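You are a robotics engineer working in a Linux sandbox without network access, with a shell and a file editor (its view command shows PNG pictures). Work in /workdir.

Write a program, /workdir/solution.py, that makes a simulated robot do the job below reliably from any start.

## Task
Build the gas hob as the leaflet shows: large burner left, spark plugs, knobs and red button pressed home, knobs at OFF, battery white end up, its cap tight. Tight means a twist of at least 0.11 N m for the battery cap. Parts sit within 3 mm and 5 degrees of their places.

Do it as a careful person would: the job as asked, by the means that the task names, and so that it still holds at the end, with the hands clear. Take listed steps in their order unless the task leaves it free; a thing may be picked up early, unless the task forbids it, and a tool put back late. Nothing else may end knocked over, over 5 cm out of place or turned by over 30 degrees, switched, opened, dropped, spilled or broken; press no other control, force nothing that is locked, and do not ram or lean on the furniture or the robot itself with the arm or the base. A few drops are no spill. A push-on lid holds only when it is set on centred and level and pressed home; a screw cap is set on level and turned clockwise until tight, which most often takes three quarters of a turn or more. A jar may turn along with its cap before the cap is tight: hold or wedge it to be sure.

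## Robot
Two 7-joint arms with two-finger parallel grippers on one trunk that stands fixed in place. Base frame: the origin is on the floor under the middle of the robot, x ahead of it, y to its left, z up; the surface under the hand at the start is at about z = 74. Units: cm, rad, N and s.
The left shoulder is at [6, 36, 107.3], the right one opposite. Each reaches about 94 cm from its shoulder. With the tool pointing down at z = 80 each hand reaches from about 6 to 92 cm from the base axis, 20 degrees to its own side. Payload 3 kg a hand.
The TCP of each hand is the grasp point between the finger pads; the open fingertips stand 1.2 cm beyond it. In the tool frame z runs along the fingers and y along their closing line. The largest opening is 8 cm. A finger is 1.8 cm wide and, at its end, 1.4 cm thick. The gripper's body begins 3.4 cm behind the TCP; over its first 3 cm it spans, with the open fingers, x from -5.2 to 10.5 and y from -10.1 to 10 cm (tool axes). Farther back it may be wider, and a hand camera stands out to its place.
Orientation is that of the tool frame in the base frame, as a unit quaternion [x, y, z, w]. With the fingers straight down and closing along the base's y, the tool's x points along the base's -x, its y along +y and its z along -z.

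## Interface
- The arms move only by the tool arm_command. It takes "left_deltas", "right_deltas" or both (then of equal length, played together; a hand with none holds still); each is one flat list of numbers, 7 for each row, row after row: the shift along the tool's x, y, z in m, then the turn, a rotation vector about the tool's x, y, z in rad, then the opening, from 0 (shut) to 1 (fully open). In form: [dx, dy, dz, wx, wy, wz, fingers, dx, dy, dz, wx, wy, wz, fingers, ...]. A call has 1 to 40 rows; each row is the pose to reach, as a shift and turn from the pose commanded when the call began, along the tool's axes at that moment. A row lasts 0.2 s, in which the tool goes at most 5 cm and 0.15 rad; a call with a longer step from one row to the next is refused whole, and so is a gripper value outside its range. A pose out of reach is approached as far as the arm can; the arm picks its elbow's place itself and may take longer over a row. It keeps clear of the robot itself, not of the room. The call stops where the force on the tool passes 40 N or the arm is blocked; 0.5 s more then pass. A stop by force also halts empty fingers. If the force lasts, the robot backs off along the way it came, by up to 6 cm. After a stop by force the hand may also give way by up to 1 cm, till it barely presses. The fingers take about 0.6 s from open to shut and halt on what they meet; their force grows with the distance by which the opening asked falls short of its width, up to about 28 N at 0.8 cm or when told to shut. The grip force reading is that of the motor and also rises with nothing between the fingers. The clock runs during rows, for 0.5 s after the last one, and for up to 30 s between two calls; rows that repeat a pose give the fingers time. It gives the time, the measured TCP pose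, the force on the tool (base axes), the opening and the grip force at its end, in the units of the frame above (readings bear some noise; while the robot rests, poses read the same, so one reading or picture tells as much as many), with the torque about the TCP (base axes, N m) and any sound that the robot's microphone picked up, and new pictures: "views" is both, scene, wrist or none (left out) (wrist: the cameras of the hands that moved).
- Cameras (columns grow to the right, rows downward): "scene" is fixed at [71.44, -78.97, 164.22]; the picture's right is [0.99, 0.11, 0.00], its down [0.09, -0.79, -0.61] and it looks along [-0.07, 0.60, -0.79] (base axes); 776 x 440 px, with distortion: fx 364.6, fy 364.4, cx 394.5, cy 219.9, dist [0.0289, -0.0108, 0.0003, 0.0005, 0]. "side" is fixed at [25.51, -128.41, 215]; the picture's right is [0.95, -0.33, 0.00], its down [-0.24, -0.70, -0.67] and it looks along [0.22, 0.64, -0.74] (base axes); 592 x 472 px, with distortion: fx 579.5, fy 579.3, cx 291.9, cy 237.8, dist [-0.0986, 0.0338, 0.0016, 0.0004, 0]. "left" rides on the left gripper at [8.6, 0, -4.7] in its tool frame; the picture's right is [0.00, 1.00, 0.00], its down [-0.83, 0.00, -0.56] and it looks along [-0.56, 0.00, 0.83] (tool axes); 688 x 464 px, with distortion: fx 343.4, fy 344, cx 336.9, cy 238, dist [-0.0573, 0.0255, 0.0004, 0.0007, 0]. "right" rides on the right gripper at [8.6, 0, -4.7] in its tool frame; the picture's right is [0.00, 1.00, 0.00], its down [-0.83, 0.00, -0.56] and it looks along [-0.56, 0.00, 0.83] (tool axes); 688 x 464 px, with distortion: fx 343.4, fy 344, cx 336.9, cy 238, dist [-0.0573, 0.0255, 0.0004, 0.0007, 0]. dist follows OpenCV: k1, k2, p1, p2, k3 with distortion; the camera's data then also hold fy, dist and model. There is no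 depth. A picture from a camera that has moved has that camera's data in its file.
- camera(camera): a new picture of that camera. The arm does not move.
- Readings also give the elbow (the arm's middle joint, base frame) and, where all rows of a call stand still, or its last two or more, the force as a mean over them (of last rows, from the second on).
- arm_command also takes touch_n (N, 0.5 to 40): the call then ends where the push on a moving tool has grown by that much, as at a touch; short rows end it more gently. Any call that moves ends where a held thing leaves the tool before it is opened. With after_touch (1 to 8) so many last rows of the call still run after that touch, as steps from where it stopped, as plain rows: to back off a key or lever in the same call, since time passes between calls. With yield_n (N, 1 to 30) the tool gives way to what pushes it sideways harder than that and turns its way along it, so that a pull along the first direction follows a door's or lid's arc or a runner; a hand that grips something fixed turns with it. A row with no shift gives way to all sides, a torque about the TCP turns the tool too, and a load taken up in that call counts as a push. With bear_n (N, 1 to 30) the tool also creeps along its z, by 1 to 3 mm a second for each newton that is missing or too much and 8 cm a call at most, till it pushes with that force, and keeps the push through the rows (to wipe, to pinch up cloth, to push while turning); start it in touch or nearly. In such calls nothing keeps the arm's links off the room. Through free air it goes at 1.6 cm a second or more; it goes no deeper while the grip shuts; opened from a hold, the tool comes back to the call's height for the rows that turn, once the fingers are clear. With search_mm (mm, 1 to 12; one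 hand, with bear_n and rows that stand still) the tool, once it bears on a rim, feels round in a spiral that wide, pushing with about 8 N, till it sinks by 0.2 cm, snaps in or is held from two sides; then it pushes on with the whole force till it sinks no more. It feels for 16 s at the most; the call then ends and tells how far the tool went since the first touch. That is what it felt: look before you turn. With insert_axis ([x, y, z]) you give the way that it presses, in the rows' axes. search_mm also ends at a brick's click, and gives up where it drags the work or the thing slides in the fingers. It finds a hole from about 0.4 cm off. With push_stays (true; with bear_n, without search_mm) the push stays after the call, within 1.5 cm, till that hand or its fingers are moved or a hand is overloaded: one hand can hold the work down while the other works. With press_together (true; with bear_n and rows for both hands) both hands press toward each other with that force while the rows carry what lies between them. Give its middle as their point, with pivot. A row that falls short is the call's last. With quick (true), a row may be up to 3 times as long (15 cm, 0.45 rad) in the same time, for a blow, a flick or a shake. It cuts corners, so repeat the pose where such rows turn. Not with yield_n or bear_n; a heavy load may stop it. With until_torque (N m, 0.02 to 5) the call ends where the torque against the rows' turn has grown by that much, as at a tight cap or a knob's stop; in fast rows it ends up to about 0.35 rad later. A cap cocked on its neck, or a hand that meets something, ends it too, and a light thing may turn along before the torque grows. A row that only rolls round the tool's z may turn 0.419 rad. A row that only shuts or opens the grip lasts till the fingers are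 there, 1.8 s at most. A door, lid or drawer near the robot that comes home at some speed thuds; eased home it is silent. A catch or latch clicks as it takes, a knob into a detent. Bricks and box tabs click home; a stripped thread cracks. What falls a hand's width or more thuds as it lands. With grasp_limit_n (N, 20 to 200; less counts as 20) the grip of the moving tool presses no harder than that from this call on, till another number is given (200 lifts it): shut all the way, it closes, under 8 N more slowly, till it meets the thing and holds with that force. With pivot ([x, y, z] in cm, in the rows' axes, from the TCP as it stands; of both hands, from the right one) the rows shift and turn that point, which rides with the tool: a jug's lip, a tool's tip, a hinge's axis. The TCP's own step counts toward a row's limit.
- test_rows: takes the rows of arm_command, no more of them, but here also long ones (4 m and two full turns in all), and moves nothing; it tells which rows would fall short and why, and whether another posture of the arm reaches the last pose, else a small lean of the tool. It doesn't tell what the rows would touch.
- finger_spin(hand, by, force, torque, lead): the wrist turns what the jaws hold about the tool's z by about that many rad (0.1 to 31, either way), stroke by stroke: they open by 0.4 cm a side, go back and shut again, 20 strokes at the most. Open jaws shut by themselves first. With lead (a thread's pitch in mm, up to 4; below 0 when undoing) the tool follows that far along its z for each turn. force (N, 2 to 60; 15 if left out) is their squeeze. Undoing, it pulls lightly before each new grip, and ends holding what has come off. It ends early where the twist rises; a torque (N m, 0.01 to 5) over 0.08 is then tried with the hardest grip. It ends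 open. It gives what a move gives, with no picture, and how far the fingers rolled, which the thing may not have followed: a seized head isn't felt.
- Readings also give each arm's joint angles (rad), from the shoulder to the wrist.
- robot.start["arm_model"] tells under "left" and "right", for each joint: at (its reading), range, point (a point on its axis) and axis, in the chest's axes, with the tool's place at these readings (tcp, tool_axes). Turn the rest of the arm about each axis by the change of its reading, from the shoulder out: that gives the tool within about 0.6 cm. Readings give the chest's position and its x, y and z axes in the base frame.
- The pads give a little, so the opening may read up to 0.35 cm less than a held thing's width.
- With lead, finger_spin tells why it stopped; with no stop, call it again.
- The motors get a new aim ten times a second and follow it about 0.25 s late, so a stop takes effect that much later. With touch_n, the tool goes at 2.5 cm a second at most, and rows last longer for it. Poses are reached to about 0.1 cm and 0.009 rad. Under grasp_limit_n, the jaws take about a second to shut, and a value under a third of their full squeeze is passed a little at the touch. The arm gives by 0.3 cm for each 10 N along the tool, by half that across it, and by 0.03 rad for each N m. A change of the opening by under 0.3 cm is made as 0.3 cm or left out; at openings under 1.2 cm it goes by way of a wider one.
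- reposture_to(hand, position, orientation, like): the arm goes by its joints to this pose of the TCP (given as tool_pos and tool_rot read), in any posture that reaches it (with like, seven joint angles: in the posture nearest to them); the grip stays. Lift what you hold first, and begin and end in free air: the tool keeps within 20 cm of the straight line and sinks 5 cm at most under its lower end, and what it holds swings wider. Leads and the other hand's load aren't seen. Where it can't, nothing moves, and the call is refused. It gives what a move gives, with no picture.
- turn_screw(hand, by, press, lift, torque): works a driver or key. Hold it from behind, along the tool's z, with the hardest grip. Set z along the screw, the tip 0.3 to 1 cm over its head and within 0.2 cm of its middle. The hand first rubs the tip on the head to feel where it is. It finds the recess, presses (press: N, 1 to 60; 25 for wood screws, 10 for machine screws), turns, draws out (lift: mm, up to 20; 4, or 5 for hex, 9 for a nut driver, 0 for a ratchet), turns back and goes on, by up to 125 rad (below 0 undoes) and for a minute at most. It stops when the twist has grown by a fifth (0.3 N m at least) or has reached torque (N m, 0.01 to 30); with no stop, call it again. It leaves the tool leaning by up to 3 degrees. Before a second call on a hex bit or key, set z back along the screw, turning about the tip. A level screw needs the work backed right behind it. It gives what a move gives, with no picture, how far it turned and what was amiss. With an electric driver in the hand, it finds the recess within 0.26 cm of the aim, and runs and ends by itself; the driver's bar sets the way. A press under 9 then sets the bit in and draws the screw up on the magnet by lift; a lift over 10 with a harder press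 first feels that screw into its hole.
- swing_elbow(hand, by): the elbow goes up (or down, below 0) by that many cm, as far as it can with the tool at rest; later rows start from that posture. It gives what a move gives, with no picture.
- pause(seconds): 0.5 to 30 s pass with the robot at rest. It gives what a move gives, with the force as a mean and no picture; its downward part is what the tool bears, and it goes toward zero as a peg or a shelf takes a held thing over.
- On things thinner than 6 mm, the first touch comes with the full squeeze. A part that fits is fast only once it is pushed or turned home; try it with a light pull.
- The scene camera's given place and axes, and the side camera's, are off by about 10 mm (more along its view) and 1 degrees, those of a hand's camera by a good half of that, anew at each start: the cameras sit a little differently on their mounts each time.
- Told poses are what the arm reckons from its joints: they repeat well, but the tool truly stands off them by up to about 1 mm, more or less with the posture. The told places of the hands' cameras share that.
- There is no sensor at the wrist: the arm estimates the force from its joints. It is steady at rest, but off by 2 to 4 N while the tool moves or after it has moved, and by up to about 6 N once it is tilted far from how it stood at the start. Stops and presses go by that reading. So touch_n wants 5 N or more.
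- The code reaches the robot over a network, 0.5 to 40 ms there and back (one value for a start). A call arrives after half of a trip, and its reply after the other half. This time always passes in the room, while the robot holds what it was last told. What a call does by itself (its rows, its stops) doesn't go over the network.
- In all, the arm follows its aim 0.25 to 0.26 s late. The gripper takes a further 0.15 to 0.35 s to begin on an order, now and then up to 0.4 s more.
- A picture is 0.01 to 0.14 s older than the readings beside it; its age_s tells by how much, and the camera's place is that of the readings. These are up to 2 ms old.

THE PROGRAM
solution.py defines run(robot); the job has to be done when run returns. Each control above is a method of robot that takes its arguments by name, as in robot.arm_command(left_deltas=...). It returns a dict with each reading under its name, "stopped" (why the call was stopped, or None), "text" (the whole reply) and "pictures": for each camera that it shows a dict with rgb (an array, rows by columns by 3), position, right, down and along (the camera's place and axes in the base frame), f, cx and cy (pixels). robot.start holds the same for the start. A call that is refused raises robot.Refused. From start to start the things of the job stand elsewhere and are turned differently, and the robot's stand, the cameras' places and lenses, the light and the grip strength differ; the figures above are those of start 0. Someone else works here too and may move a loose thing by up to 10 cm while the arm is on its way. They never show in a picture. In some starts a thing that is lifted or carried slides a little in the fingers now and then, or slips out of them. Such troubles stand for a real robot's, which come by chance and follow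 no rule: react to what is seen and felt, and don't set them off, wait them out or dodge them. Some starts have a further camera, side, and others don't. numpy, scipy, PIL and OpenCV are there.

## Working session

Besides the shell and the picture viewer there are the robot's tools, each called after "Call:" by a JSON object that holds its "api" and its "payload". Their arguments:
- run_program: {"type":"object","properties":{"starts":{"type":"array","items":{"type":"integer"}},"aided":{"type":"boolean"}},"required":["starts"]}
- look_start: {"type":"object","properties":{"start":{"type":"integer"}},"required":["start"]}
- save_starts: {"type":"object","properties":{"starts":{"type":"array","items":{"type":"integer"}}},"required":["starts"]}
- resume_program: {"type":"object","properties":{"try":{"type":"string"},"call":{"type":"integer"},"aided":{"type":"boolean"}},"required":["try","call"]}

Start 0 reads:
time_s: 0.0
left_tool_pos: [62.66, 18.06, 101.18]
left_tool_rot: [0.0, 1.0, 0.0, 0.0]
left_ft_force: [0.0, 0.0, 0.0]
left_moment: [0.0, 0.0, 0.0]
left_opening: 7.99
left_gripper_force: 0.0
left_joint angles: [0.202, 0.197, 0.11, 1.974, -0.026, 0.972, 0.325]
left_elbow: [19.8, 32.3, 136.7]
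right_tool_pos: [51.1, -26.75, 106.14]
right_tool_rot: [-0.001, 1.0, 0.0, 0.0]
right_ft_force: [0.0, 0.0, 0.0]
right_moment: [0.0, 0.0, 0.0]
right_opening: 7.99
right_gripper_force: 0.0
right_joint angles: [0.099, -0.25, 0.098, 2.37, 0.028, 1.019, 0.18]
right_elbow: [6.1, -35.19, 139.91]
chest position: [-0.01, 0.01, 107.3]
chest axes: [[1.0, -0.0002, 0.0], [0.0002, 1.0, 0.0], [0.0, 0.0, 1.0]]
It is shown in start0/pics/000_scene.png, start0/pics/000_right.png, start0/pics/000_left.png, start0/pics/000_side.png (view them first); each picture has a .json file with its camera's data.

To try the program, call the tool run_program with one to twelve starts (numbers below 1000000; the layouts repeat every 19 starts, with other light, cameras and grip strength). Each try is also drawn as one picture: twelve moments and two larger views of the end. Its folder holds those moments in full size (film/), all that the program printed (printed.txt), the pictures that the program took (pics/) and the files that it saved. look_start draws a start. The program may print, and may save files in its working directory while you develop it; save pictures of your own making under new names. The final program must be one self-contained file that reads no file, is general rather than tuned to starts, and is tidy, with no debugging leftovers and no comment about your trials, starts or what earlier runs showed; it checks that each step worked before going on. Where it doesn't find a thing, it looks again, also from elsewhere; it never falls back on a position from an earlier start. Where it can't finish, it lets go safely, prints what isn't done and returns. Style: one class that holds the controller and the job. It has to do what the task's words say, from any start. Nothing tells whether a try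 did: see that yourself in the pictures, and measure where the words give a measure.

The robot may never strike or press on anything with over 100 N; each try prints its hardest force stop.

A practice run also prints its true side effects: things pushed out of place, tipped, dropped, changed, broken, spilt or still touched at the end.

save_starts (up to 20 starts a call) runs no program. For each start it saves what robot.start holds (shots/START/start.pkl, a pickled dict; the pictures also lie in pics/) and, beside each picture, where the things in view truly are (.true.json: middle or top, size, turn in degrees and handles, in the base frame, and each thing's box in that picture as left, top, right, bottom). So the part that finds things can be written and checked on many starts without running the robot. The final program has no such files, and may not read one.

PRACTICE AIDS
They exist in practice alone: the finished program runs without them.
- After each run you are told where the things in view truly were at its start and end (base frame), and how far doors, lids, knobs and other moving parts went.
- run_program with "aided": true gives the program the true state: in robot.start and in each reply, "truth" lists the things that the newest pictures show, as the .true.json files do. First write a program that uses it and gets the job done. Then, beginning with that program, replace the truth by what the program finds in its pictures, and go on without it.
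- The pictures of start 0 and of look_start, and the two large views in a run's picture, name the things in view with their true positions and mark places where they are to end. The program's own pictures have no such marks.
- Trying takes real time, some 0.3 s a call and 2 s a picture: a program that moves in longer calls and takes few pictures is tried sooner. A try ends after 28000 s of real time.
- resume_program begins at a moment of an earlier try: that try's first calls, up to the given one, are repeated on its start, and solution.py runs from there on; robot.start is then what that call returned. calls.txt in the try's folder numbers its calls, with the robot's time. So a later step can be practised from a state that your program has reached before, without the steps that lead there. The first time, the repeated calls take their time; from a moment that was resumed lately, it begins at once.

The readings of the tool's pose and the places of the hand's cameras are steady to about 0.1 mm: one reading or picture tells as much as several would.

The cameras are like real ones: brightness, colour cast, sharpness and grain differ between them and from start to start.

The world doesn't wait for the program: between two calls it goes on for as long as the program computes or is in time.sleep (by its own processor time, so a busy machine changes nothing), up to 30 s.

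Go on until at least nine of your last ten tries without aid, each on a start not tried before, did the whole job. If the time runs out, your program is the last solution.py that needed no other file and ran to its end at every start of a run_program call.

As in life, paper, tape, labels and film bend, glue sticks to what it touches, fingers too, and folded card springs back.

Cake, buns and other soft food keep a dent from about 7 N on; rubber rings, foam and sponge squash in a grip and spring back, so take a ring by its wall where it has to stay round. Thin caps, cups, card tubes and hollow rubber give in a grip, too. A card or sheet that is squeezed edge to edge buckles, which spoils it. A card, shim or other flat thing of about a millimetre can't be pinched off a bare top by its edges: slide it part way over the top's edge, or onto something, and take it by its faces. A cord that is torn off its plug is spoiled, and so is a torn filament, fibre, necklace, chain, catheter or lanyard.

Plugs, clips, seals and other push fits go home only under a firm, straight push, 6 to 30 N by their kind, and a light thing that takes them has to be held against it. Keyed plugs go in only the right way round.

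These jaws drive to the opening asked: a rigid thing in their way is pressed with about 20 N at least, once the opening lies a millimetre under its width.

```bash
cd /workdir; ls -laR . | head -50; for f in start0/pics/*.json; do echo $f; cat $f; echo; done; nproc; free -g; python3 -c "import cv2, scipy, numpy; print(cv2.__version__, scipy.__version__, numpy.__version__)"; pip list 2>/dev/null
```

```text
.:
total 16
drwxr-xr-x  4 agent agent 4096 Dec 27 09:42 .
drwxr-xr-x 22 root  root  4096 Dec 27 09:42 ..
drwxr-xr-x  2 agent agent 4096 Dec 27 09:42 pics
drwxr-xr-x  3 agent agent 4096 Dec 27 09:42 start0

./pics:
total 8
drwxr-xr-x 2 agent agent 4096 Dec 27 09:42 .
drwxr-xr-x 4 agent agent 4096 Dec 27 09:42 ..

./start0:
total 12
drwxr-xr-x 3 agent agent 4096 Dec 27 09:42 .
drwxr-xr-x 4 agent agent 4096 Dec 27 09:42 ..
drwxr-xr-x 2 agent agent 4096 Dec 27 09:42 pics

./start0/pics:
total 1848
drwxr-xr-x 2 agent agent   4096 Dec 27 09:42 .
drwxr-xr-x 3 agent agent   4096 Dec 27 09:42 ..
-rw-r--r-- 1 agent agent    269 Jan  1  1970 000_left.json
-rw-r--r-- 1 agent agent 453641 Jan  1  1970 000_left.png
-rw-r--r-- 1 agent agent    274 Jan  1  1970 000_right.json
-rw-r--r-- 1 agent agent 396626 Jan  1  1970 000_right.png
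-rw-r--r-- 1 agent agent    273 Jan  1  1970 000_scene.json
-rw-r--r-- 1 agent agent 537979 Jan  1  1970 000_scene.png
-rw-r--r-- 1 agent agent    271 Jan  1  1970 000_side.json
-rw-r--r-- 1 agent agent 473581 Jan  1  1970 000_side.png
start0/pics/000_left.json
{"position": [54.02, 18.09, 105.99], "right": [0.0, 1.0, -0.0005], "down": [0.8263, 0.0003, 0.5632], "along": [0.5632, -0.0004, -0.8263], "f": 343.4, "cx": 336.9, "cy": 238.0, "fy": 344.0, "dist": [-0.0573, 0.0255, 0.0004, 0.0007, 0], "model": "radial", "age_s": 0.036}
start0/pics/000_right.json
{"position": [42.55, -26.79, 110.86], "right": [-0.0007, 1.0, -0.0014], "down": [0.8263, 0.0014, 0.5632], "along": [0.5632, -0.0008, -0.8263], "f": 343.4, "cx": 336.9, "cy": 238.0, "fy": 344.0, "dist": [-0.0573, 0.0255, 0.0004, 0.0007, 0], "model": "radial", "age_s": 0.024}
start0/pics/000_scene.json
{"position": [71.44, -78.97, 164.22], "right": [0.9936, 0.1131, 0.0], "down": [0.0897, -0.7882, -0.6089], "along": [-0.0689, 0.605, -0.7933], "f": 364.6, "cx": 394.5, "cy": 219.9, "fy": 364.4, "dist": [0.0289, -0.0108, 0.0003, 0.0005, 0], "model": "radial", "age_s": 0.077}
start0/pics/000_side.json
{"position": [25.51, -128.41, 215.0], "right": [0.9452, -0.3265, 0.0], "down": [-0.2418, -0.7, -0.672], "along": [0.2194, 0.6352, -0.7405], "f": 579.5, "cx": 291.9, "cy": 237.8, "fy": 579.3, "dist": [-0.0986, 0.0338, 0.0016, 0.0004, 0], "model": "radial", "age_s": 0.082}
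2
               total        used        free      shared  buff/cache   available
Mem:               3           0           3           0           0           3
Swap:              0           0           0
4.12.0 1.16.1 2.3.5
```

View /workdir/start0/pics/000_scene.png

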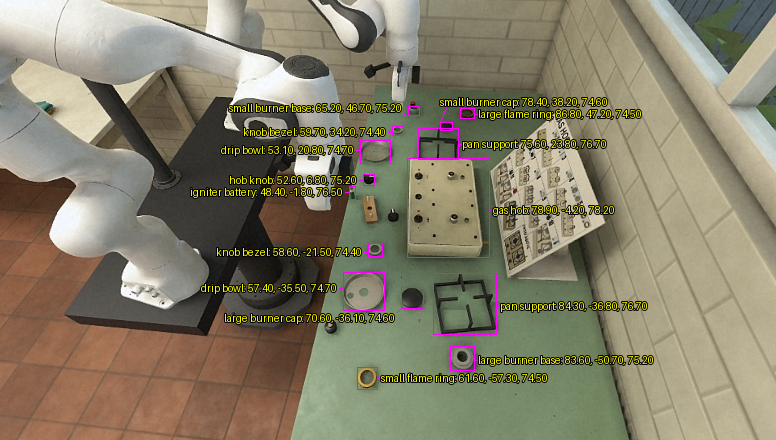

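View /workdir/start0/pics/000_right.png

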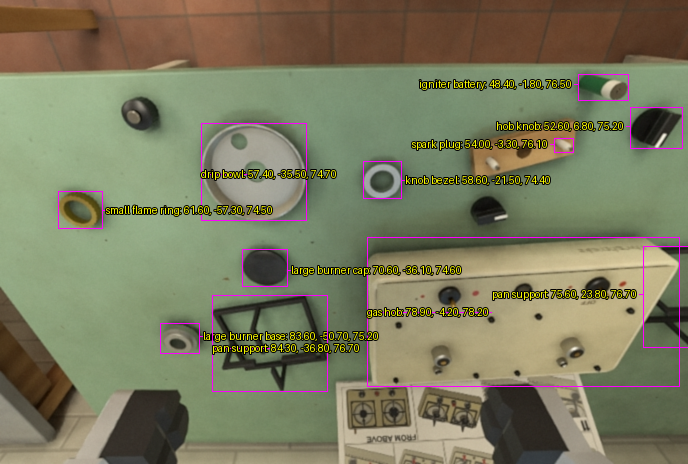

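View /workdir/start0/pics/000_left.png

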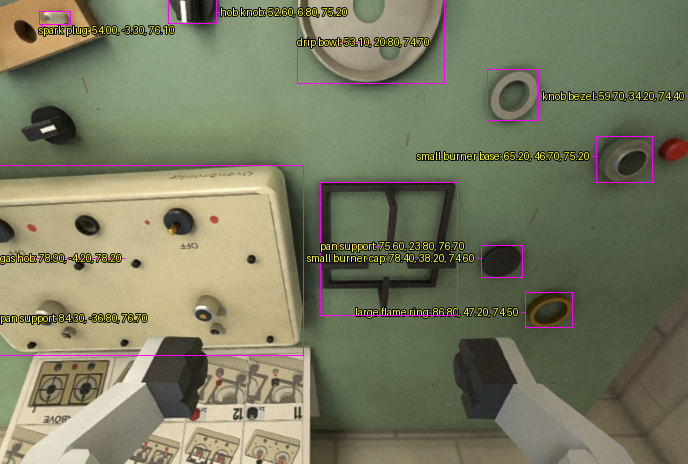

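View /workdir/start0/pics/000_side.png

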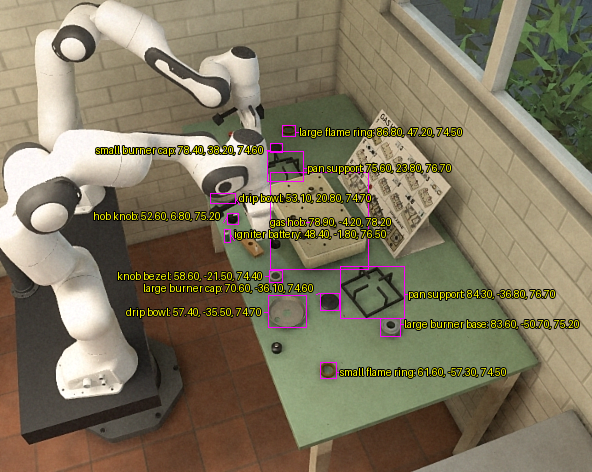

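Call:
{"api": "save_starts", "payload": {"starts": [0,1,2,3,4,5,6,7,8,9,10,11,12,13,14,15,16,17,18]}}

```text
shots/0: start.pkl, pics/000_scene.true.json, pics/000_right.true.json, pics/000_left.true.json, pics/000_side.true.json
shots/1: start.pkl, pics/000_scene.true.json, pics/000_right.true.json, pics/000_left.true.json, pics/000_side.true.json
shots/2: start.pkl, pics/000_scene.true.json, pics/000_right.true.json, pics/000_left.true.json, pics/000_side.true.json
shots/3: start.pkl, pics/000_scene.true.json, pics/000_right.true.json, pics/000_left.true.json, pics/000_side.true.json
shots/4: start.pkl, pics/000_scene.true.json, pics/000_right.true.json, pics/000_left.true.json, pics/000_side.true.json
shots/5: start.pkl, pics/000_scene.true.json, pics/000_right.true.json, pics/000_left.true.json, pics/000_side.true.json
shots/6: start.pkl, pics/000_scene.true.json, pics/000_right.true.json, pics/000_left.true.json, pics/000_side.true.json
shots/7: start.pkl, pics/000_scene.true.json, pics/000_right.true.json, pics/000_left.true.json, pics/000_side.true.json
shots/8: start.pkl, pics/000_scene.true.json, pics/000_right.true.json, pics/000_left.true.json, pics/000_side.true.json
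shots/9: start.pkl, pics/000_scene.true.json, pics/000_right.true.json, pics/000_left.true.json, pics/000_side.true.json
shots/10: start.pkl, pics/000_scene.true.json, pics/000_right.true.json, pics/000_left.true.json, pics/000_side.true.json
shots/11: start.pkl, pics/000_scene.true.json, pics/000_right.true.json, pics/000_left.true.json, pics/000_side.true.json
shots/12: start.pkl, pics/000_scene.true.json, pics/000_right.true.json, pics/000_left.true.json, pics/000_side.true.json
shots/13: start.pkl, pics/000_scene.true.json, pics/000_right.true.json, pics/000_left.true.json, pics/000_side.true.json
shots/14: start.pkl, pics/000_scene.true.json, pics/000_right.true.json, pics/000_left.true.json, pics/000_side.true.json
shots/15: start.pkl, pics/000_scene.true.json, pics/000_right.true.json, pics/000_left.true.json, pics/000_side.true.json
shots/16: start.pkl, pics/000_scene.true.json, pics/000_right.true.json, pics/000_left.true.json, pics/000_side.true.json
shots/17: start.pkl, pics/000_scene.true.json, pics/000_right.true.json, pics/000_left.true.json, pics/000_side.true.json
shots/18: start.pkl, pics/000_scene.true.json, pics/000_right.true.json, pics/000_left.true.json, pics/000_side.true.json
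```

```bash
cd /workdir; ls shots/0 shots/0/pics; python3 -c "
import pickle,json
s=pickle.load(open('shots/0/start.pkl','rb'))
for k,v in s.items():
    if k=='pictures': 
        for c,p in v.items(): print(c,{a:(b if a!='rgb' else b.shape) for a,b in p.items()})
    else: print(k,':',v)
"; for c in scene right left side; do echo $c; cat shots/0/pics/000_$c.true.json; echo; done; which gcc g++ cc; python3 -V; python3 -c "import sklearn"; python3 -c "import torch"; python3 -c "import matplotlib"; python3 -c "import numba"
```

```text
shots/0:
pics
start.pkl

shots/0/pics:
000_left.json
000_left.png
000_left.true.json
000_right.json
000_right.png
000_right.true.json
000_scene.json
000_scene.png
000_scene.true.json
000_side.json
000_side.png
000_side.true.json
stopped : None
text : time_s: 0.0
left_tool_pos: [62.66, 18.06, 101.18]
left_tool_rot: [0.0, 1.0, 0.0, 0.0]
left_ft_force: [0.0, 0.0, 0.0]
left_moment: [0.0, 0.0, 0.0]
left_opening: 7.99
left_gripper_force: 0.0
left_joint angles: [0.202, 0.197, 0.11, 1.974, -0.026, 0.972, 0.325]
left_elbow: [19.8, 32.3, 136.7]
right_tool_pos: [51.1, -26.75, 106.14]
right_tool_rot: [-0.001, 1.0, 0.0, 0.0]
right_ft_force: [0.0, 0.0, 0.0]
right_moment: [0.0, 0.0, 0.0]
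right_opening: 7.99
right_gripper_force: 0.0
right_joint angles: [0.099, -0.25, 0.098, 2.37, 0.028, 1.019, 0.18]
right_elbow: [6.1, -35.19, 139.91]
chest position: [-0.01, 0.01, 107.3]
chest axes: [[1.0, -0.0002, 0.0], [0.0002, 1.0, 0.0], [0.0, 0.0, 1.0]]
time_s : 0.0
left_tool_pos : [62.66, 18.06, 101.18]
left_tool_rot : [0.0, 1.0, 0.0, 0.0]
left_ft_force : [0.0, 0.0, 0.0]
left_moment : [0.0, 0.0, 0.0]
left_opening : 7.99
left_gripper_force : 0.0
left_joint angles : [0.202, 0.197, 0.11, 1.974, -0.026, 0.972, 0.325]
left_elbow : [19.8, 32.3, 136.7]
right_tool_pos : [51.1, -26.75, 106.14]
right_tool_rot : [-0.001, 1.0, 0.0, 0.0]
right_ft_force : [0.0, 0.0, 0.0]
right_moment : [0.0, 0.0, 0.0]
right_opening : 7.99
right_gripper_force : 0.0
right_joint angles : [0.099, -0.25, 0.098, 2.37, 0.028, 1.019, 0.18]
right_elbow : [6.1, -35.19, 139.91]
chest position : [-0.01, 0.01, 107.3]
chest axes : [[1.0, -0.0002, 0.0], [0.0002, 1.0, 0.0], [0.0, 0.0, 1.0]]
scene {'position': array([ 71.44, -78.97, 164.22]), 'right': array([0.9936, 0.1131, 0.    ]), 'down': array([ 0.0897, -0.7882, -0.6089]), 'along': array([-0.0689,  0.605 , -0.7933]), 'f': 364.6, 'cx': 394.5, 'cy': 219.9, 'fy': 364.4, 'dist': array([ 0.0289, -0.0108,  0.0003,  0.0005,  0.    ]), 'model': 'radial', 'age_s': 0.077, 'rgb': (440, 776, 3)}
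right {'position': array([ 42.55, -26.79, 110.86]), 'right': array([-7.0e-04,  1.0e+00, -1.4e-03]), 'down': array([0.8263, 0.0014, 0.5632]), 'along': array([ 5.632e-01, -8.000e-04, -8.263e-01]), 'f': 343.4, 'cx': 336.9, 'cy': 238.0, 'fy': 344.0, 'dist': array([-0.0573,  0.0255,  0.0004,  0.0007,  0.    ]), 'model': 'radial', 'age_s': 0.024, 'rgb': (464, 688, 3)}
left {'position': array([ 54.02,  18.09, 105.99]), 'right': array([ 0.e+00,  1.e+00, -5.e-04]), 'down': array([8.263e-01, 3.000e-04, 5.632e-01]), 'along': array([ 5.632e-01, -4.000e-04, -8.263e-01]), 'f': 343.4, 'cx': 336.9, 'cy': 238.0, 'fy': 344.0, 'dist': array([-0.0573,  0.0255,  0.0004,  0.0007,  0.    ]), 'model': 'radial', 'age_s': 0.036, 'rgb': (464, 688, 3)}
side {'position': array([  25.51, -128.41,  215.  ]), 'right': array([ 0.9452, -0.3265,  0.    ]), 'down': array([-0.2418, -0.7   , -0.672 ]), 'along': array([ 0.2194,  0.6352, -0.7405]), 'f': 579.5, 'cx': 291.9, 'cy': 237.8, 'fy': 579.3, 'dist': array([-0.0986,  0.0338,  0.0016,  0.0004,  0.    ]), 'model': 'radial', 'age_s': 0.082, 'rgb': (472, 592, 3)}
arm_model : {'left': {'at': [0.20193, 0.19687, 0.10978, 1.97344, -0.02601, 0.97267, 0.32481], 'range': [[-2.86234, 2.86234], [-1.72788, 1.72788], [-2.86234, 2.86234], [0.10472, 3.03687], [-2.86234, 2.86234], [-0.57596, 3.12414], [-3.64774, 2.07694]], 'point': [[6.0, 36.0, 0.0], [6.0, 36.0, 0.0], [12.05, 34.76, 30.99], [19.75, 32.26, 29.39], [54.3, 20.87, 14.58], [54.3, 20.87, 14.58], [62.64, 18.07, 3.88]], 'axis': [[0.0, 0.0, -1.0], [0.2006, 0.9797, 0.0], [-0.1916, 0.0392, -0.9807], [0.3047, 0.9522, -0.0214], [-0.7833, 0.2633, 0.5631], [0.3186, 0.9479, 0.0], [0.0, 0.0, 1.0]], 'slides': [False, False, False, False, False, False, False], 'tcp': [62.64, 18.07, -6.12], 'tool_axes': [[-1.0, -0.0005, 0.0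], [-0.0005, 1.0, 0.0], [0.0, 0.0, -1.0]]}, 'right': {'at': [0.09983, -0.24923, 0.09826, 2.37086, 0.0281, 1.01945, 0.17907], 'range': [[-2.86234, 2.86234], [-1.72788, 1.72788], [-2.86234, 2.86234], [0.10472, 3.03687], [-2.86234, 2.86234], [-0.57596, 3.12414], [-3.64774, 2.07694]], 'point': [[6.0, -36.0, 0.0], [6.0, -36.0, 0.0], [-1.76, -36.78, 30.62], [6.08, -35.18, 32.65], [42.46, -28.31, 19.54], [42.46, -28.31, 19.54], [51.12, -26.74, 8.84]], 'axis': [[0.0, 0.0, 1.0], [-0.0996, 0.995, 0.0], [-0.2454, -0.0246, 0.9691], [-0.1938, 0.9807, -0.0242], [0.8378, 0.1526, -0.5242], [-0.1794, 0.9838, -0.0003], [-0.0004, -0.0004, -1.0]], 'slides': [False, False, False, False, False, False, False], 'tcp': [51.11, -26.74, -1.16], 'tool_axes': [[-1.0, -0.0013, 0.0004], [-0.0013, 1.0, -0.0004], [-0.0004, -0.0004, -1.0]]}}
scene
{"time_s": 0.0, "things": [{"name": "gas hob", "centre": [78.9, -4.2, 78.2], "size": [36.0, 23.4, 8.4], "yaw": -87.0, "tilt": 0, "foot_top_z": [74.0, 82.4], "box": [407, 158, 489, 257]}, {"name": "drip bowl", "centre": [53.1, 20.8, 74.7], "size": [10.9, 10.9, 1.4], "yaw": -58.0, "tilt": 0, "foot_top_z": [74.0, 75.4], "box": [360, 140, 390, 163]}, {"name": "large burner base", "centre": [83.6, -50.7, 75.2], "size": [5.2, 5.2, 2.4], "yaw": -83.0, "tilt": 0, "foot_top_z": [74.0, 76.4], "box": [450, 346, 474, 370]}, {"name": "large flame ring", "centre": [86.8, 47.2, 74.5], "size": [5.5, 5.5, 1.1], "yaw": -146.0, "tilt": 0, "foot_top_z": [74.0, 75.1], "box": [460, 108, 474, 118]}, {"name": "large burner cap", "centre": [70.6, -36.1, 74.6], "size": [5.8, 5.8, 1.2], "yaw": 159.0, "tilt": 0, "foot_top_z": [74.0, 75.1], "box": [401, 287, 423, 308]}, {"name": "pan support", "centre": [75.6, 23.8, 76.7], "size": [14.0, 14.0, 5.4], "yaw": 1.0, "tilt": 0, "foot_top_z": [74.0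, 79.4], "box": [418, 128, 458, 159]}, {"name": "knob bezel", "centre": [59.7, 34.2, 74.4], "size": [4.0, 4.0, 0.8], "yaw": 85.0, "tilt": 0, "foot_top_z": [74.0, 74.8], "box": [392, 126, 403, 135]}, {"name": "drip bowl", "centre": [57.4, -35.5, 74.7], "size": [10.9, 10.9, 1.4], "yaw": 111.0, "tilt": 0, "foot_top_z": [74.0, 75.4], "box": [343, 272, 384, 310]}, {"name": "small burner base", "centre": [65.2, 46.7, 75.2], "size": [4.1, 4.1, 2.4], "yaw": 95.0, "tilt": 0, "foot_top_z": [74.0, 76.4], "box": [408, 106, 419, 115]}, {"name": "small flame ring", "centre": [61.6, -57.3, 74.5], "size": [4.3, 4.3, 1.1], "yaw": 30.0, "tilt": 0, "foot_top_z": [74.0, 75.1], "box": [357, 367, 377, 389]}, {"name": "small burner cap", "centre": [78.4, 38.2, 74.6], "size": [4.6, 4.6, 1.2], "yaw": -104.0, "tilt": 0, "foot_top_z": [74.0, 75.1], "box": [440, 122, 452, 130]}, {"name": "pan support", "centre": [84.3, -36.8, 76.7], "size": [14.0, 14.0, 5.4], "yaw": -79.0, "tilt": 0, "foot_top_z": [74.0, 79.4], "box": [433, 273, 496, 334]}, {"name": "knob bezel", "centre": [58.6, -21.5, 74.4], "size": [4.0, 4.0, 0.8], "yaw": -116.0, "tilt": 0, "foot_top_z": [74.0, 74.8], "box": [368, 243, 382, 256]}, {"name": "igniter battery", "centre": [48.4, -1.8, 76.5], "size": [1.4, 1.4, 5.0], "yaw": -154.0, "tilt": 0, "foot_top_z": [74.0, 79.0], "box": [349, 186, 355, 199]}, {"name": "spark plug", "centre": [54.0, -3.3, 76.1], "size": [0.7, 0.7, 3.3], "yaw": -74.0, "tilt": 0, "foot_top_z": [74.4, 77.7]}, {"name": "hob knob", "centre": [52.6, 6.8, 75.2], "size": [3.2, 3.3, 2.4], "yaw": -98.0, "tilt": 0, "foot_top_z": [74.0, 76.4], "box": [363, 174, 374, 185]}]}
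right
{"time_s": 0.0, "things": [{"name": "gas hob", "centre": [78.9, -4.2, 78.2], "size": [36.0, 23.4, 8.4], "yaw": -87.0, "tilt": 0, "foot_top_z": [74.0, 82.4], "box": [367, 237, 679, 386]}, {"name": "drip bowl", "centre": [53.1, 20.8, 74.7], "size": [10.9, 10.9, 1.4], "yaw": -58.0, "tilt": 0, "foot_top_z": [74.0, 75.4]}, {"name": "large burner base", "centre": [83.6, -50.7, 75.2], "size": [5.2, 5.2, 2.4], "yaw": -83.0, "tilt": 0, "foot_top_z": [74.0, 76.4], "box": [160, 323, 199, 353]}, {"name": "large flame ring", "centre": [86.8, 47.2, 74.5], "size": [5.5, 5.5, 1.1], "yaw": -146.0, "tilt": 0, "foot_top_z": [74.0, 75.1]}, {"name": "large burner cap", "centre": [70.6, -36.1, 74.6], "size": [5.8, 5.8, 1.2], "yaw": 159.0, "tilt": 0, "foot_top_z": [74.0, 75.1], "box": [242, 249, 287, 286]}, {"name": "pan support", "centre": [75.6, 23.8, 76.7], "size": [14.0, 14.0, 5.4], "yaw": 1.0, "tilt": 0, "foot_top_z": [74.0, 79.4], "box": [643, 246, 696, 347]}, {"name": "knob bezel", "centre": [59.7, 34.2, 74.4], "size": [4.0, 4.0, 0.8], "yaw": 85.0, "tilt": 0, "foot_top_z": [74.0, 74.8]}, {"name": "drip bowl", "centre": [57.4, -35.5, 74.7], "size": [10.9, 10.9, 1.4], "yaw": 111.0, "tilt": 0, "foot_top_z": [74.0, 75.4], "box": [201, 123, 306, 220]}, {"name": "small burner base", "centre": [65.2, 46.7, 75.2], "size": [4.1, 4.1, 2.4], "yaw": 95.0, "tilt": 0, "foot_top_z": [74.0, 76.4]}, {"name": "small flame ring", "centre": [61.6, -57.3, 74.5], "size": [4.3, 4.3, 1.1], "yaw": 30.0, "tilt": 0, "foot_top_z": [74.0, 75.1], "box": [58, 191, 102, 228]}, {"name": "small burner cap", "centre": [78.4, 38.2, 74.6], "size": [4.6, 4.6, 1.2], "yaw": -104.0, "tilt": 0, "foot_top_z": [74.0, 75.1]}, {"name": "pan support", "centre": [84.3, -36.8, 76.7], "size": [14.0, 14.0, 5.4], "yaw": -79.0, "tilt":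 0, "foot_top_z": [74.0, 79.4], "box": [212, 295, 327, 391]}, {"name": "knob bezel", "centre": [58.6, -21.5, 74.4], "size": [4.0, 4.0, 0.8], "yaw": -116.0, "tilt": 0, "foot_top_z": [74.0, 74.8], "box": [363, 161, 401, 198]}, {"name": "igniter battery", "centre": [48.4, -1.8, 76.5], "size": [1.4, 1.4, 5.0], "yaw": -154.0, "tilt": 0, "foot_top_z": [74.0, 79.0], "box": [578, 74, 628, 100]}, {"name": "spark plug", "centre": [54.0, -3.3, 76.1], "size": [0.7, 0.7, 3.3], "yaw": -74.0, "tilt": 0, "foot_top_z": [74.4, 77.7], "box": [554, 138, 573, 152]}, {"name": "hob knob", "centre": [52.6, 6.8, 75.2], "size": [3.2, 3.3, 2.4], "yaw": -98.0, "tilt": 0, "foot_top_z": [74.0, 76.4], "box": [630, 107, 682, 148]}]}
left
{"time_s": 0.0, "things": [{"name": "gas hob", "centre": [78.9, -4.2, 78.2], "size": [36.0, 23.4, 8.4], "yaw": -87.0, "tilt": 0, "foot_top_z": [74.0, 82.4], "box": [-20, 165, 303, 355]}, {"name": "drip bowl", "centre": [53.1, 20.8, 74.7], "size": [10.9, 10.9, 1.4], "yaw": -58.0, "tilt": 0, "foot_top_z": [74.0, 75.4], "box": [297, -3, 444, 83]}, {"name": "large burner base", "centre": [83.6, -50.7, 75.2], "size": [5.2, 5.2, 2.4], "yaw": -83.0, "tilt": 0, "foot_top_z": [74.0, 76.4]}, {"name": "large flame ring", "centre": [86.8, 47.2, 74.5], "size": [5.5, 5.5, 1.1], "yaw": -146.0, "tilt": 0, "foot_top_z": [74.0, 75.1], "box": [525, 292, 572, 327]}, {"name": "large burner cap", "centre": [70.6, -36.1, 74.6], "size": [5.8, 5.8, 1.2], "yaw": 159.0, "tilt": 0, "foot_top_z": [74.0, 75.1]}, {"name": "pan support", "centre": [75.6, 23.8, 76.7], "size": [14.0, 14.0, 5.4], "yaw": 1.0, "tilt": 0, "foot_top_z": [74.0, 79.4], "box": [320, 182, 457, 315]}, {"name": "knob bezel", "centre": [59.7, 34.2, 74.4], "size": [4.0, 4.0, 0.8], "yaw": 85.0, "tilt": 0, "foot_top_z": [74.0, 74.8],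 "box": [487, 69, 538, 120]}, {"name": "drip bowl", "centre": [57.4, -35.5, 74.7], "size": [10.9, 10.9, 1.4], "yaw": 111.0, "tilt": 0, "foot_top_z": [74.0, 75.4]}, {"name": "small burner base", "centre": [65.2, 46.7, 75.2], "size": [4.1, 4.1, 2.4], "yaw": 95.0, "tilt": 0, "foot_top_z": [74.0, 76.4], "box": [596, 136, 652, 182]}, {"name": "small flame ring", "centre": [61.6, -57.3, 74.5], "size": [4.3, 4.3, 1.1], "yaw": 30.0, "tilt": 0, "foot_top_z": [74.0, 75.1]}, {"name": "small burner cap", "centre": [78.4, 38.2, 74.6], "size": [4.6, 4.6, 1.2], "yaw": -104.0, "tilt": 0, "foot_top_z": [74.0, 75.1], "box": [481, 245, 522, 277]}, {"name": "pan support", "centre": [84.3, -36.8, 76.7], "size": [14.0, 14.0, 5.4], "yaw": -79.0, "tilt": 0, "foot_top_z": [74.0, 79.4], "box": [-20, 312, -8, 327]}, {"name": "knob bezel", "centre": [58.6, -21.5, 74.4], "size": [4.0, 4.0, 0.8], "yaw": -116.0, "tilt": 0, "foot_top_z": [74.0, 74.8]}, {"name": "igniter battery", "centre": [48.4, -1.8, 76.5], "size": [1.4, 1.4, 5.0], "yaw": -154.0, "tilt": 0, "foot_top_z": [74.0, 79.0]}, {"name": "spark plug", "centre": [54.0, -3.3, 76.1], "size": [0.7, 0.7, 3.3], "yaw": -74.0, "tilt": 0, "foot_top_z": [74.4, 77.7], "box": [39, 11, 70, 24]}, {"name": "hob knob", "centre": [52.6, 6.8, 75.2], "size": [3.2, 3.3, 2.4], "yaw": -98.0, "tilt": 0, "foot_top_z": [74.0, 76.4], "box": [168, -2, 216, 23]}]}
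side
{"time_s": 0.0, "things": [{"name": "gas hob", "centre": [78.9, -4.2, 78.2], "size": [36.0, 23.4, 8.4], "yaw": -87.0, "tilt": 0, "foot_top_z": [74.0, 82.4], "box": [270, 172, 368, 269]}, {"name": "drip bowl", "centre": [53.1, 20.8, 74.7], "size": [10.9, 10.9, 1.4], "yaw": -58.0, "tilt": 0, "foot_top_z": [74.0, 75.4], "box": [210, 193, 235, 203]}, {"name": "large burner base", "centre": [83.6, -50.7, 75.2], "size": [5.2, 5.2, 2.4], "yaw": -83.0, "tilt": 0, "foot_top_z": [74.0, 76.4], "box": [380, 318, 400, 336]}, {"name": "large flame ring", "centre": [86.8, 47.2, 74.5], "size": [5.5, 5.5, 1.1], "yaw": -146.0, "tilt": 0, "foot_top_z": [74.0, 75.1], "box": [282, 125, 295, 136]}, {"name": "large burner cap", "centre": [70.6, -36.1, 74.6], "size": [5.8, 5.8, 1.2], "yaw": 159.0, "tilt": 0, "foot_top_z": [74.0, 75.1], "box": [320, 293, 339, 310]}, {"name": "pan support", "centre": [75.6, 23.8, 76.7], "size": [14.0, 14.0, 5.4], "yaw": 1.0, "tilt": 0, "foot_top_z": [74.0, 79.4], "box": [267, 151, 303, 181]}, {"name": "knob bezel", "centre": [59.7, 34.2, 74.4], "size": [4.0, 4.0, 0.8], "yaw": 85.0, "tilt": 0, "foot_top_z": [74.0, 74.8]}, {"name": "drip bowl", "centre": [57.4, -35.5, 74.7], "size": [10.9, 10.9, 1.4], "yaw": 111.0, "tilt": 0, "foot_top_z": [74.0, 75.4], "box": [268, 295, 306, 327]}, {"name": "small burner base", "centre": [65.2, 46.7, 75.2], "size": [4.1, 4.1, 2.4], "yaw": 95.0, "tilt": 0, "foot_top_z": [74.0, 76.4]}, {"name": "small flame ring", "centre": [61.6, -57.3, 74.5], "size": [4.3, 4.3, 1.1], "yaw": 30.0, "tilt": 0, "foot_top_z": [74.0, 75.1], "box": [320, 362, 336, 378]}, {"name": "small burner cap", "centre": [78.4, 38.2, 74.6], "size": [4.6, 4.6, 1.2], "yaw": -104.0, "tilt": 0, "foot_top_z": [74.0, 75.1], "box": [270, 143, 282, 152]}, {"name": "pan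 support", "centre": [84.3, -36.8, 76.7], "size": [14.0, 14.0, 5.4], "yaw": -79.0, "tilt": 0, "foot_top_z": [74.0, 79.4], "box": [340, 266, 404, 318]}, {"name": "knob bezel", "centre": [58.6, -21.5, 74.4], "size": [4.0, 4.0, 0.8], "yaw": -116.0, "tilt": 0, "foot_top_z": [74.0, 74.8], "box": [269, 270, 282, 282]}, {"name": "igniter battery", "centre": [48.4, -1.8, 76.5], "size": [1.4, 1.4, 5.0], "yaw": -154.0, "tilt": 0, "foot_top_z": [74.0, 79.0], "box": [224, 229, 230, 242]}, {"name": "spark plug", "centre": [54.0, -3.3, 76.1], "size": [0.7, 0.7, 3.3], "yaw": -74.0, "tilt": 0, "foot_top_z": [74.4, 77.7]}, {"name": "hob knob", "centre": [52.6, 6.8, 75.2], "size": [3.2, 3.3, 2.4], "yaw": -98.0, "tilt": 0, "foot_top_z": [74.0, 76.4], "box": [227, 213, 238, 224]}]}
Python 3.13.15which: no gcc in (/usr/local/sbin:/usr/local/bin:/usr/sbin:/usr/bin:/sbin:/bin)
which: no g++ in (/usr/local/sbin:/usr/local/bin:/usr/sbin:/usr/bin:/sbin:/bin)
which: no cc in (/usr/local/sbin:/usr/local/bin:/usr/sbin:/usr/bin:/sbin:/bin)
Traceback (most recent call last):
  File "<string>", line 1, in <module>
    import sklearn
ModuleNotFoundError: No module named 'sklearn'
Traceback (most recent call last):
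  File "<string>", line 1, in <module>
    import torch
ModuleNotFoundError: No module named 'torch'
Traceback (most recent call last):
  File "<string>", line 1, in <module>
    import matplotlib
ModuleNotFoundError: No module named 'matplotlib'
Traceback (most recent call last):
  File "<string>", line 1, in <module>
    import numba
ModuleNotFoundError: No module named 'numba'
```

```bash
cd /workdir; cat > summ.py <<'E'
import json,pickle,glob
for s in range(19):
    st=pickle.load(open(f'shots/{s}/start.pkl','rb'))
    d={}
    for f in glob.glob(f'shots/{s}/pics/*.true.json'):
        for t in json.load(open(f))['things']:
            d[(t['name'],tuple(t['centre']))]=t
    print('start',s,st['left_tool_pos'],st['right_tool_pos'],list(st['pictures']), st['pictures']['scene']['position'], st['pictures']['left']['rgb'].shape, st['pictures']['left']['f'])
    print('   '+'; '.join(f"{k[0]} {k[1][0]},{k[1][1]} y{int(v['yaw'])}" + (f" s{v['size']} z{v['foot_top_z']}" if k[0]=='gas hob' else '') for k,v in sorted(d.items())))
E
python3 summ.py
```

```text
start 0 [62.66, 18.06, 101.18] [51.1, -26.75, 106.14] ['scene', 'right', 'left', 'side'] [ 71.44 -78.97 164.22] (464, 688, 3) 343.4
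   drip bowl 53.1,20.8 y-58; drip bowl 57.4,-35.5 y111; gas hob 78.9,-4.2 y-87 s[36.0, 23.4, 8.4] z[74.0, 82.4]; hob knob 52.6,6.8 y-98; igniter battery 48.4,-1.8 y-154; knob bezel 58.6,-21.5 y-116; knob bezel 59.7,34.2 y85; large burner base 83.6,-50.7 y-83; large burner cap 70.6,-36.1 y159; large flame ring 86.8,47.2 y-146; pan support 75.6,23.8 y1; pan support 84.3,-36.8 y-79; small burner base 65.2,46.7 y95; small burner cap 78.4,38.2 y-104; small flame ring 61.6,-57.3 y30; spark plug 54.0,-3.3 y-74
start 1 [55.18, 19.59, 108.84] [55.38, -32.01, 101.33] ['scene', 'right', 'left', 'side'] [  4.26 -75.03 154.07] (464, 688, 3) 343.4
   drip bowl 55.5,28.9 y-91; drip bowl 60.0,-28.7 y97; gas hob 68.8,-1.0 y-94 s[36.0, 23.4, 8.4] z[74.0, 82.4]; hob knob 48.7,18.3 y30; igniter battery 44.7,7.3 y122; knob bezel 48.0,-22.0 y12; knob bezel 48.1,39.6 y13; large burner base 85.9,-52.8 y-134; large burner cap 57.7,-49.1 y70; large flame ring 76.0,45.2 y129; pan support 78.5,29.0 y169; pan support 83.0,-35.7 y152; small burner base 62.3,50.3 y-37; small burner cap 62.6,42.9 y-4; small flame ring 67.4,-44.3 y15; spark plug 49.4,3.1 y-89
start 2 [59.41, 23.89, 109.81] [50.17, -19.64, 101.4] ['scene', 'right', 'left', 'side'] [ 86.12 -68.44 153.94] (464, 688, 3) 343.4
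   drip bowl 42.9,-26.5 y-127; drip bowl 49.7,30.9 y3; gas hob 64.1,4.2 y-83 s[36.0, 23.4, 8.4] z[74.0, 82.4]; hob knob 41.1,8.2 y113; igniter battery 40.1,16.7 y-61; knob bezel 40.6,-8.3 y179; knob bezel 46.6,-11.0 y98; large burner base 61.0,-39.0 y172; large burner cap 49.7,-45.3 y151; large flame ring 74.1,45.8 y-144; pan support 65.5,32.6 y-93; pan support 65.8,-24.1 y-92; small burner base 80.3,32.5 y147; small burner cap 61.6,60.9 y-157; small flame ring 79.1,-36.5 y-132; spark plug 46.7,8.3 y-90
start 3 [48.09, 6.39, 101.6] [44.43, -36.98, 108.93] ['scene', 'right', 'left', 'side'] [106.4  -73.51 167.55] (464, 688, 3) 343.4
   drip bowl 53.3,17.9 y174; drip bowl 54.3,-43.1 y3; gas hob 72.1,-15.4 y-81 s[36.0, 23.4, 8.4] z[74.0, 82.4]; hob knob 46.0,-6.5 y-10; igniter battery 50.7,-15.6 y-177; knob bezel 51.0,5.3 y-171; knob bezel 51.3,-68.5 y-150; large burner base 79.1,-59.2 y-159; large burner cap 59.2,-55.7 y-104; large flame ring 64.7,34.4 y91; pan support 73.3,-44.7 y-94; pan support 74.2,19.0 y-99; small burner base 80.8,35.6 y50; small burner cap 55.3,32.8 y50; small flame ring 88.0,-57.5 y92; spark plug 54.2,-3.7 y-96
start 4 [63.51, 12.08, 109.27] [46.24, -43.34, 110.41] ['scene', 'right', 'left', 'side'] [  6.55 -79.6  161.37] (464, 688, 3) 343.4
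   drip bowl 44.9,20.2 y-18; drip bowl 47.8,-44.6 y-1; gas hob 57.1,-9.5 y-88 s[36.0, 23.4, 8.4] z[74.0, 82.4]; hob knob 40.9,6.5 y-6; igniter battery 35.6,-17.3 y113; knob bezel 38.3,39.3 y172; knob bezel 46.3,-33.9 y-25; large burner base 59.1,-59.4 y-25; large burner cap 48.5,-63.7 y-33; large flame ring 71.5,42.6 y-78; pan support 63.2,19.7 y-77; pan support 66.4,-40.9 y171; small burner base 50.5,38.8 y-126; small burner cap 62.7,35.9 y86; small flame ring 67.6,-59.0 y133; spark plug 40.9,-6.7 y-88
start 5 [64.22, 10.95, 101.94] [52.5, -45.61, 104.15] ['scene', 'right', 'left', 'side'] [ 88.96 -77.15 159.24] (464, 688, 3) 343.4
   drip bowl 44.5,19.8 y115; drip bowl 45.6,-36.7 y-3; gas hob 59.1,-8.9 y-91 s[36.0, 23.4, 8.4] z[74.0, 82.4]; hob knob 36.5,-19.4 y13; hob knob 42.6,1.1 y-137; igniter battery 40.8,-17.1 y80; knob bezel 39.8,7.6 y-78; knob bezel 39.9,-26.4 y-88; large burner base 61.6,-54.2 y-92; large burner cap 49.8,-51.2 y-156; large flame ring 66.6,44.8 y147; pan support 65.1,-39.2 y-133; pan support 68.2,23.1 y31; small burner base 54.4,34.5 y-79; small burner cap 41.4,35.0 y-93; small flame ring 72.3,-54.8 y137
start 6 [57.43, 22.71, 102.28] [50.66, -23.44, 106.03] ['scene', 'right', 'left', 'side'] [ 71.67 -69.74 166.27] (464, 688, 3) 343.4
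   drip bowl 56.4,36.1 y-160; drip bowl 57.4,-22.0 y5; gas hob 71.4,5.1 y-88 s[36.0, 23.4, 8.4] z[74.0, 82.4]; hob knob 51.5,21.8 y-131; igniter battery 56.1,10.4 y23; knob bezel 50.7,11.0 y132; knob bezel 77.9,-17.5 y-159; large burner base 57.2,-50.4 y5; large burner cap 63.1,-37.0 y-7; large flame ring 70.0,59.8 y-68; pan support 72.1,34.6 y-91; pan support 79.9,-31.9 y-96; small burner base 83.4,34.0 y-22; small burner cap 58.4,49.1 y-106; small flame ring 70.2,-47.7 y52; spark plug 52.2,1.4 y-86
start 7 [60.94, 32.39, 108.31] [49.13, -22.87, 108.38] ['scene', 'right', 'left', 'side'] [ 80.74 -48.39 173.92] (464, 688, 3) 343.4
   drip bowl 43.0,32.9 y-121; drip bowl 51.7,-23.7 y-18; gas hob 67.7,5.4 y-95 s[36.0, 23.4, 8.4] z[74.0, 82.4]; hob knob 46.7,20.5 y65; igniter battery 51.3,5.4 y15; knob bezel 42.5,-11.1 y-4; knob bezel 54.6,53.4 y51; large burner base 82.9,-27.5 y125; large burner cap 57.3,-44.1 y32; large flame ring 62.9,55.6 y-41; pan support 67.5,-24.0 y-87; pan support 69.7,33.5 y-95; small burner base 85.4,44.1 y-100; small burner cap 57.1,45.2 y-174; small flame ring 78.7,-17.6 y-177; spark plug 45.6,4.7 y-88
start 8 [56.85, 15.88, 103.12] [41.4, -32.89, 103.12] ['scene', 'right', 'left', 'side'] [ -28.14 -141.43  176.82] (464, 688, 3) 343.4
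   drip bowl 49.2,-38.2 y-14; drip bowl 52.8,21.0 y-95; gas hob 69.0,-9.0 y-91 s[36.0, 23.4, 8.4] z[74.0, 82.4]; hob knob 41.6,-2.2 y86; igniter battery 50.3,6.3 y-97; knob bezel 38.5,16.9 y-32; knob bezel 42.9,-17.3 y6; large burner base 41.4,-55.2 y-29; large burner cap 49.7,-58.0 y-3; large flame ring 61.1,42.7 y128; pan support 69.8,-40.9 y-157; pan support 77.5,21.3 y-79; small burner base 45.8,35.1 y-94; small burner cap 54.2,31.4 y-163; small flame ring 72.5,-54.7 y155; spark plug 50.9,-3.4 y-83
start 9 [55.47, 32.34, 109.91] [53.69, -21.3, 106.82] ['scene', 'right', 'left', 'side'] [   2.67 -109.86  161.04] (464, 688, 3) 343.4
   drip bowl 46.9,-21.7 y-24; drip bowl 47.5,36.9 y-112; gas hob 67.8,4.8 y-91 s[36.0, 23.4, 8.4] z[74.0, 82.4]; hob knob 43.2,25.0 y-45; igniter battery 45.4,7.1 y96; knob bezel 49.4,-4.2 y81; knob bezel 51.3,18.2 y180; large burner base 65.9,-49.7 y-82; large burner cap 50.1,-42.5 y41; large flame ring 80.1,55.3 y-37; pan support 68.2,-28.9 y-78; pan support 68.7,33.9 y-84; small burner base 48.6,48.6 y9; small burner cap 57.3,50.3 y0; small flame ring 79.9,-44.4 y-105; spark plug 47.2,11.7 y-74
start 10 [65.1, 14.74, 102.56] [51.47, -42.92, 104.43] ['scene', 'right', 'left', 'side'] [ 91.42 -71.05 172.36] (464, 688, 3) 343.4
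   drip bowl 53.5,17.5 y158; drip bowl 59.4,-38.8 y169; gas hob 70.0,-10.0 y-87 s[36.0, 23.4, 8.4] z[74.0, 82.4]; hob knob 50.6,-0.9 y-126; igniter battery 46.0,-13.7 y55; knob bezel 48.5,-24.7 y-124; knob bezel 51.3,6.0 y-107; large burner base 62.1,-52.1 y-135; large burner cap 67.3,-63.5 y69; large flame ring 61.5,32.1 y-98; pan support 77.4,17.6 y-92; pan support 80.3,-42.7 y-12; small burner base 77.7,35.0 y-169; small burner cap 59.7,45.6 y-60; small flame ring 48.6,-39.4 y20; spark plug 52.5,-14.8 y-86
start 11 [57.84, 23.65, 101.4] [58.36, -27.64, 106.97] ['scene', 'right', 'left', 'side'] [ 25.51 -76.92 206.87] (464, 688, 3) 343.4
   drip bowl 59.9,30.4 y13; drip bowl 62.5,-29.0 y35; gas hob 71.1,-0.6 y-89 s[36.0, 23.4, 8.4] z[74.0, 82.4]; hob knob 46.5,9.8 y175; igniter battery 55.5,2.9 y-15; knob bezel 53.9,11.5 y-78; knob bezel 54.0,-17.2 y-89; large burner base 82.7,-50.0 y73; large burner cap 72.5,-51.0 y34; large flame ring 72.4,44.4 y-88; pan support 77.8,27.8 y-76; pan support 84.1,-32.9 y-32; small burner base 50.3,42.1 y-132; small burner cap 61.6,57.5 y19; small flame ring 63.0,-47.7 y-32; spark plug 50.2,4.9 y-91
start 12 [51.77, 13.61, 109.03] [48.54, -31.08, 104.18] ['scene', 'right', 'left', 'side'] [  3.85 -82.67 147.11] (464, 688, 3) 343.4
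   drip bowl 39.3,27.7 y5; drip bowl 42.6,-25.7 y-13; gas hob 58.6,1.4 y-92 s[36.0, 23.4, 8.4] z[74.0, 82.4]; hob knob 34.6,16.9 y-97; igniter battery 30.4,-4.1 y-9; knob bezel 31.3,-18.8 y18; knob bezel 41.1,12.5 y-100; large burner base 72.1,-37.8 y30; large burner cap 36.4,-52.1 y22; large flame ring 33.0,46.5 y62; pan support 59.1,36.3 y-71; pan support 59.5,-27.9 y-93; small burner base 72.3,44.0 y164; small burner cap 48.9,54.6 y-19; small flame ring 46.1,-55.4 y-69; spark plug 35.9,-3.0 y-84
start 13 [53.32, 11.65, 106.11] [52.67, -41.6, 108.38] ['scene', 'right', 'left', 'side'] [ 97.67 -72.7  165.13] (464, 688, 3) 343.4
   drip bowl 50.8,15.4 y77; drip bowl 56.9,-39.4 y-13; gas hob 71.5,-9.6 y-90 s[36.0, 23.4, 8.4] z[74.0, 82.4]; hob knob 51.6,3.3 y-89; igniter battery 56.4,-5.3 y-164; knob bezel 51.1,-26.8 y34; knob bezel 85.5,24.0 y91; large burner base 67.5,-52.4 y62; large burner cap 53.7,-51.6 y-175; large flame ring 89.8,31.9 y-144; pan support 67.8,25.5 y9; pan support 77.0,-38.2 y-80; small burner base 56.8,39.9 y96; small burner cap 74.3,43.8 y-115; small flame ring 53.5,-61.9 y168; spark plug 49.4,-10.7 y-89
start 14 [40.79, 4.95, 111.3] [40.62, -35.36, 101.26] ['scene', 'right', 'left', 'side'] [  67.88 -113.14  180.36] (464, 688, 3) 343.4
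   drip bowl 46.7,-37.0 y-12; drip bowl 53.4,24.1 y-95; gas hob 61.4,-9.2 y-89 s[36.0, 23.4, 8.4] z[74.0, 82.4]; hob knob 42.4,5.0 y-142; igniter battery 39.9,-14.4 y97; knob bezel 38.3,14.1 y-60; knob bezel 45.9,-20.2 y-93; large burner base 86.0,-50.1 y179; large burner cap 49.6,-55.2 y-7; large flame ring 59.8,45.2 y39; pan support 66.5,-39.1 y-125; pan support 70.5,20.8 y-89; small burner base 87.3,24.1 y-45; small burner cap 50.6,35.7 y52; small flame ring 64.4,-56.7 y128; spark plug 45.0,-6.3 y-88
start 15 [54.93, 20.57, 106.64] [56.42, -19.83, 109.74] ['scene', 'right', 'left', 'side'] [ 98.12  39.23 177.83] (464, 688, 3) 343.4
   drip bowl 45.6,27.9 y36; drip bowl 46.1,-31.4 y-35; gas hob 64.6,0.2 y-90 s[36.0, 23.4, 8.4] z[74.0, 82.4]; hob knob 37.1,12.0 y-7; hob knob 49.3,-13.6 y-2; igniter battery 43.4,-10.6 y-43; knob bezel 36.9,-12.1 y157; knob bezel 37.7,41.6 y117; large burner base 58.0,-50.1 y-85; large burner cap 46.6,-44.5 y-113; large flame ring 57.2,57.9 y103; pan support 68.1,-34.9 y19; pan support 69.0,30.7 y-178; small burner base 68.3,45.1 y-58; small burner cap 46.6,48.0 y-107; small flame ring 48.4,-54.4 y-142
start 16 [60.13, 12.23, 102.5] [57.05, -33.53, 101.78] ['scene', 'right', 'left', 'side'] [ -3.52 -65.23 143.59] (464, 688, 3) 343.4
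   drip bowl 36.7,-29.1 y-123; drip bowl 48.6,29.9 y-89; gas hob 62.4,0.3 y-94 s[36.0, 23.4, 8.4] z[74.0, 82.4]; hob knob 44.9,19.0 y-134; igniter battery 45.9,9.4 y147; knob bezel 49.0,-25.1 y-146; knob bezel 60.0,32.6 y56; large burner base 62.9,-48.4 y-143; large burner cap 49.0,-47.4 y-64; large flame ring 42.0,49.9 y-94; pan support 60.2,51.5 y-4; pan support 71.5,-31.8 y-156; small burner base 82.0,39.9 y124; small burner cap 45.2,42.7 y-86; small flame ring 53.3,-36.4 y-147; spark plug 40.5,3.6 y-90
start 17 [64.16, 16.8, 106.03] [58.28, -32.86, 110.26] ['scene', 'right', 'left', 'side'] [ 97.29 -70.77 162.97] (464, 688, 3) 343.4
   drip bowl 48.2,-35.0 y-138; drip bowl 50.5,21.8 y-105; gas hob 65.7,-5.0 y-90 s[36.0, 23.4, 8.4] z[74.0, 82.4]; hob knob 45.0,-7.1 y5; igniter battery 40.2,-3.0 y-117; knob bezel 45.7,35.2 y-81; knob bezel 48.9,-15.7 y90; large burner base 61.2,-57.8 y-146; large burner cap 50.1,-57.5 y-128; large flame ring 69.8,47.8 y31; pan support 67.7,24.7 y-85; pan support 71.5,-34.2 y-55; small burner base 54.6,35.6 y50; small burner cap 49.5,45.6 y-150; small flame ring 88.6,-45.2 y-171; spark plug 49.9,-1.0 y-79
start 18 [48.1, 6.49, 102.61] [47.24, -29.95, 102.85] ['scene', 'right', 'left', 'side'] [ 92.41  41.29 170.47] (464, 688, 3) 343.4
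   drip bowl 43.8,-36.9 y-2; drip bowl 48.9,21.8 y-99; gas hob 61.2,-10.9 y-94 s[36.0, 23.4, 8.4] z[74.0, 82.4]; hob knob 39.5,6.2 y-27; igniter battery 40.9,-16.0 y-100; knob bezel 37.5,18.6 y-80; knob bezel 40.5,-4.7 y2; large burner base 76.5,-55.0 y67; large burner cap 55.4,-51.3 y108; large flame ring 59.0,39.6 y109; pan support 68.5,-40.4 y-91; pan support 75.3,21.0 y-86; small burner base 61.9,15.9 y-151; small burner cap 48.8,35.1 y56; small flame ring 43.2,-62.6 y-87; spark plug 41.5,-12.5 y-100
```

```bash
cd /workdir; mkdir -p v; python3 -c "
import cv2,numpy as np
ims=[cv2.resize(cv2.imread(f'shots/{s}/pics/000_scene.png'),(640,380)) for s in range(1,10)]
cv2.imwrite('v/a.png',np.vstack([np.hstack(ims[i*3:i*3+3]) for i in range(3)]))
ims=[cv2.resize(cv2.imread(f'shots/{s}/pics/000_scene.png'),(640,380)) for s in range(10,19)]
cv2.imwrite('v/b.png',np.vstack([np.hstack(ims[i*3:i*3+3]) for i in range(3)]))
"
```

```text
(no output)
```

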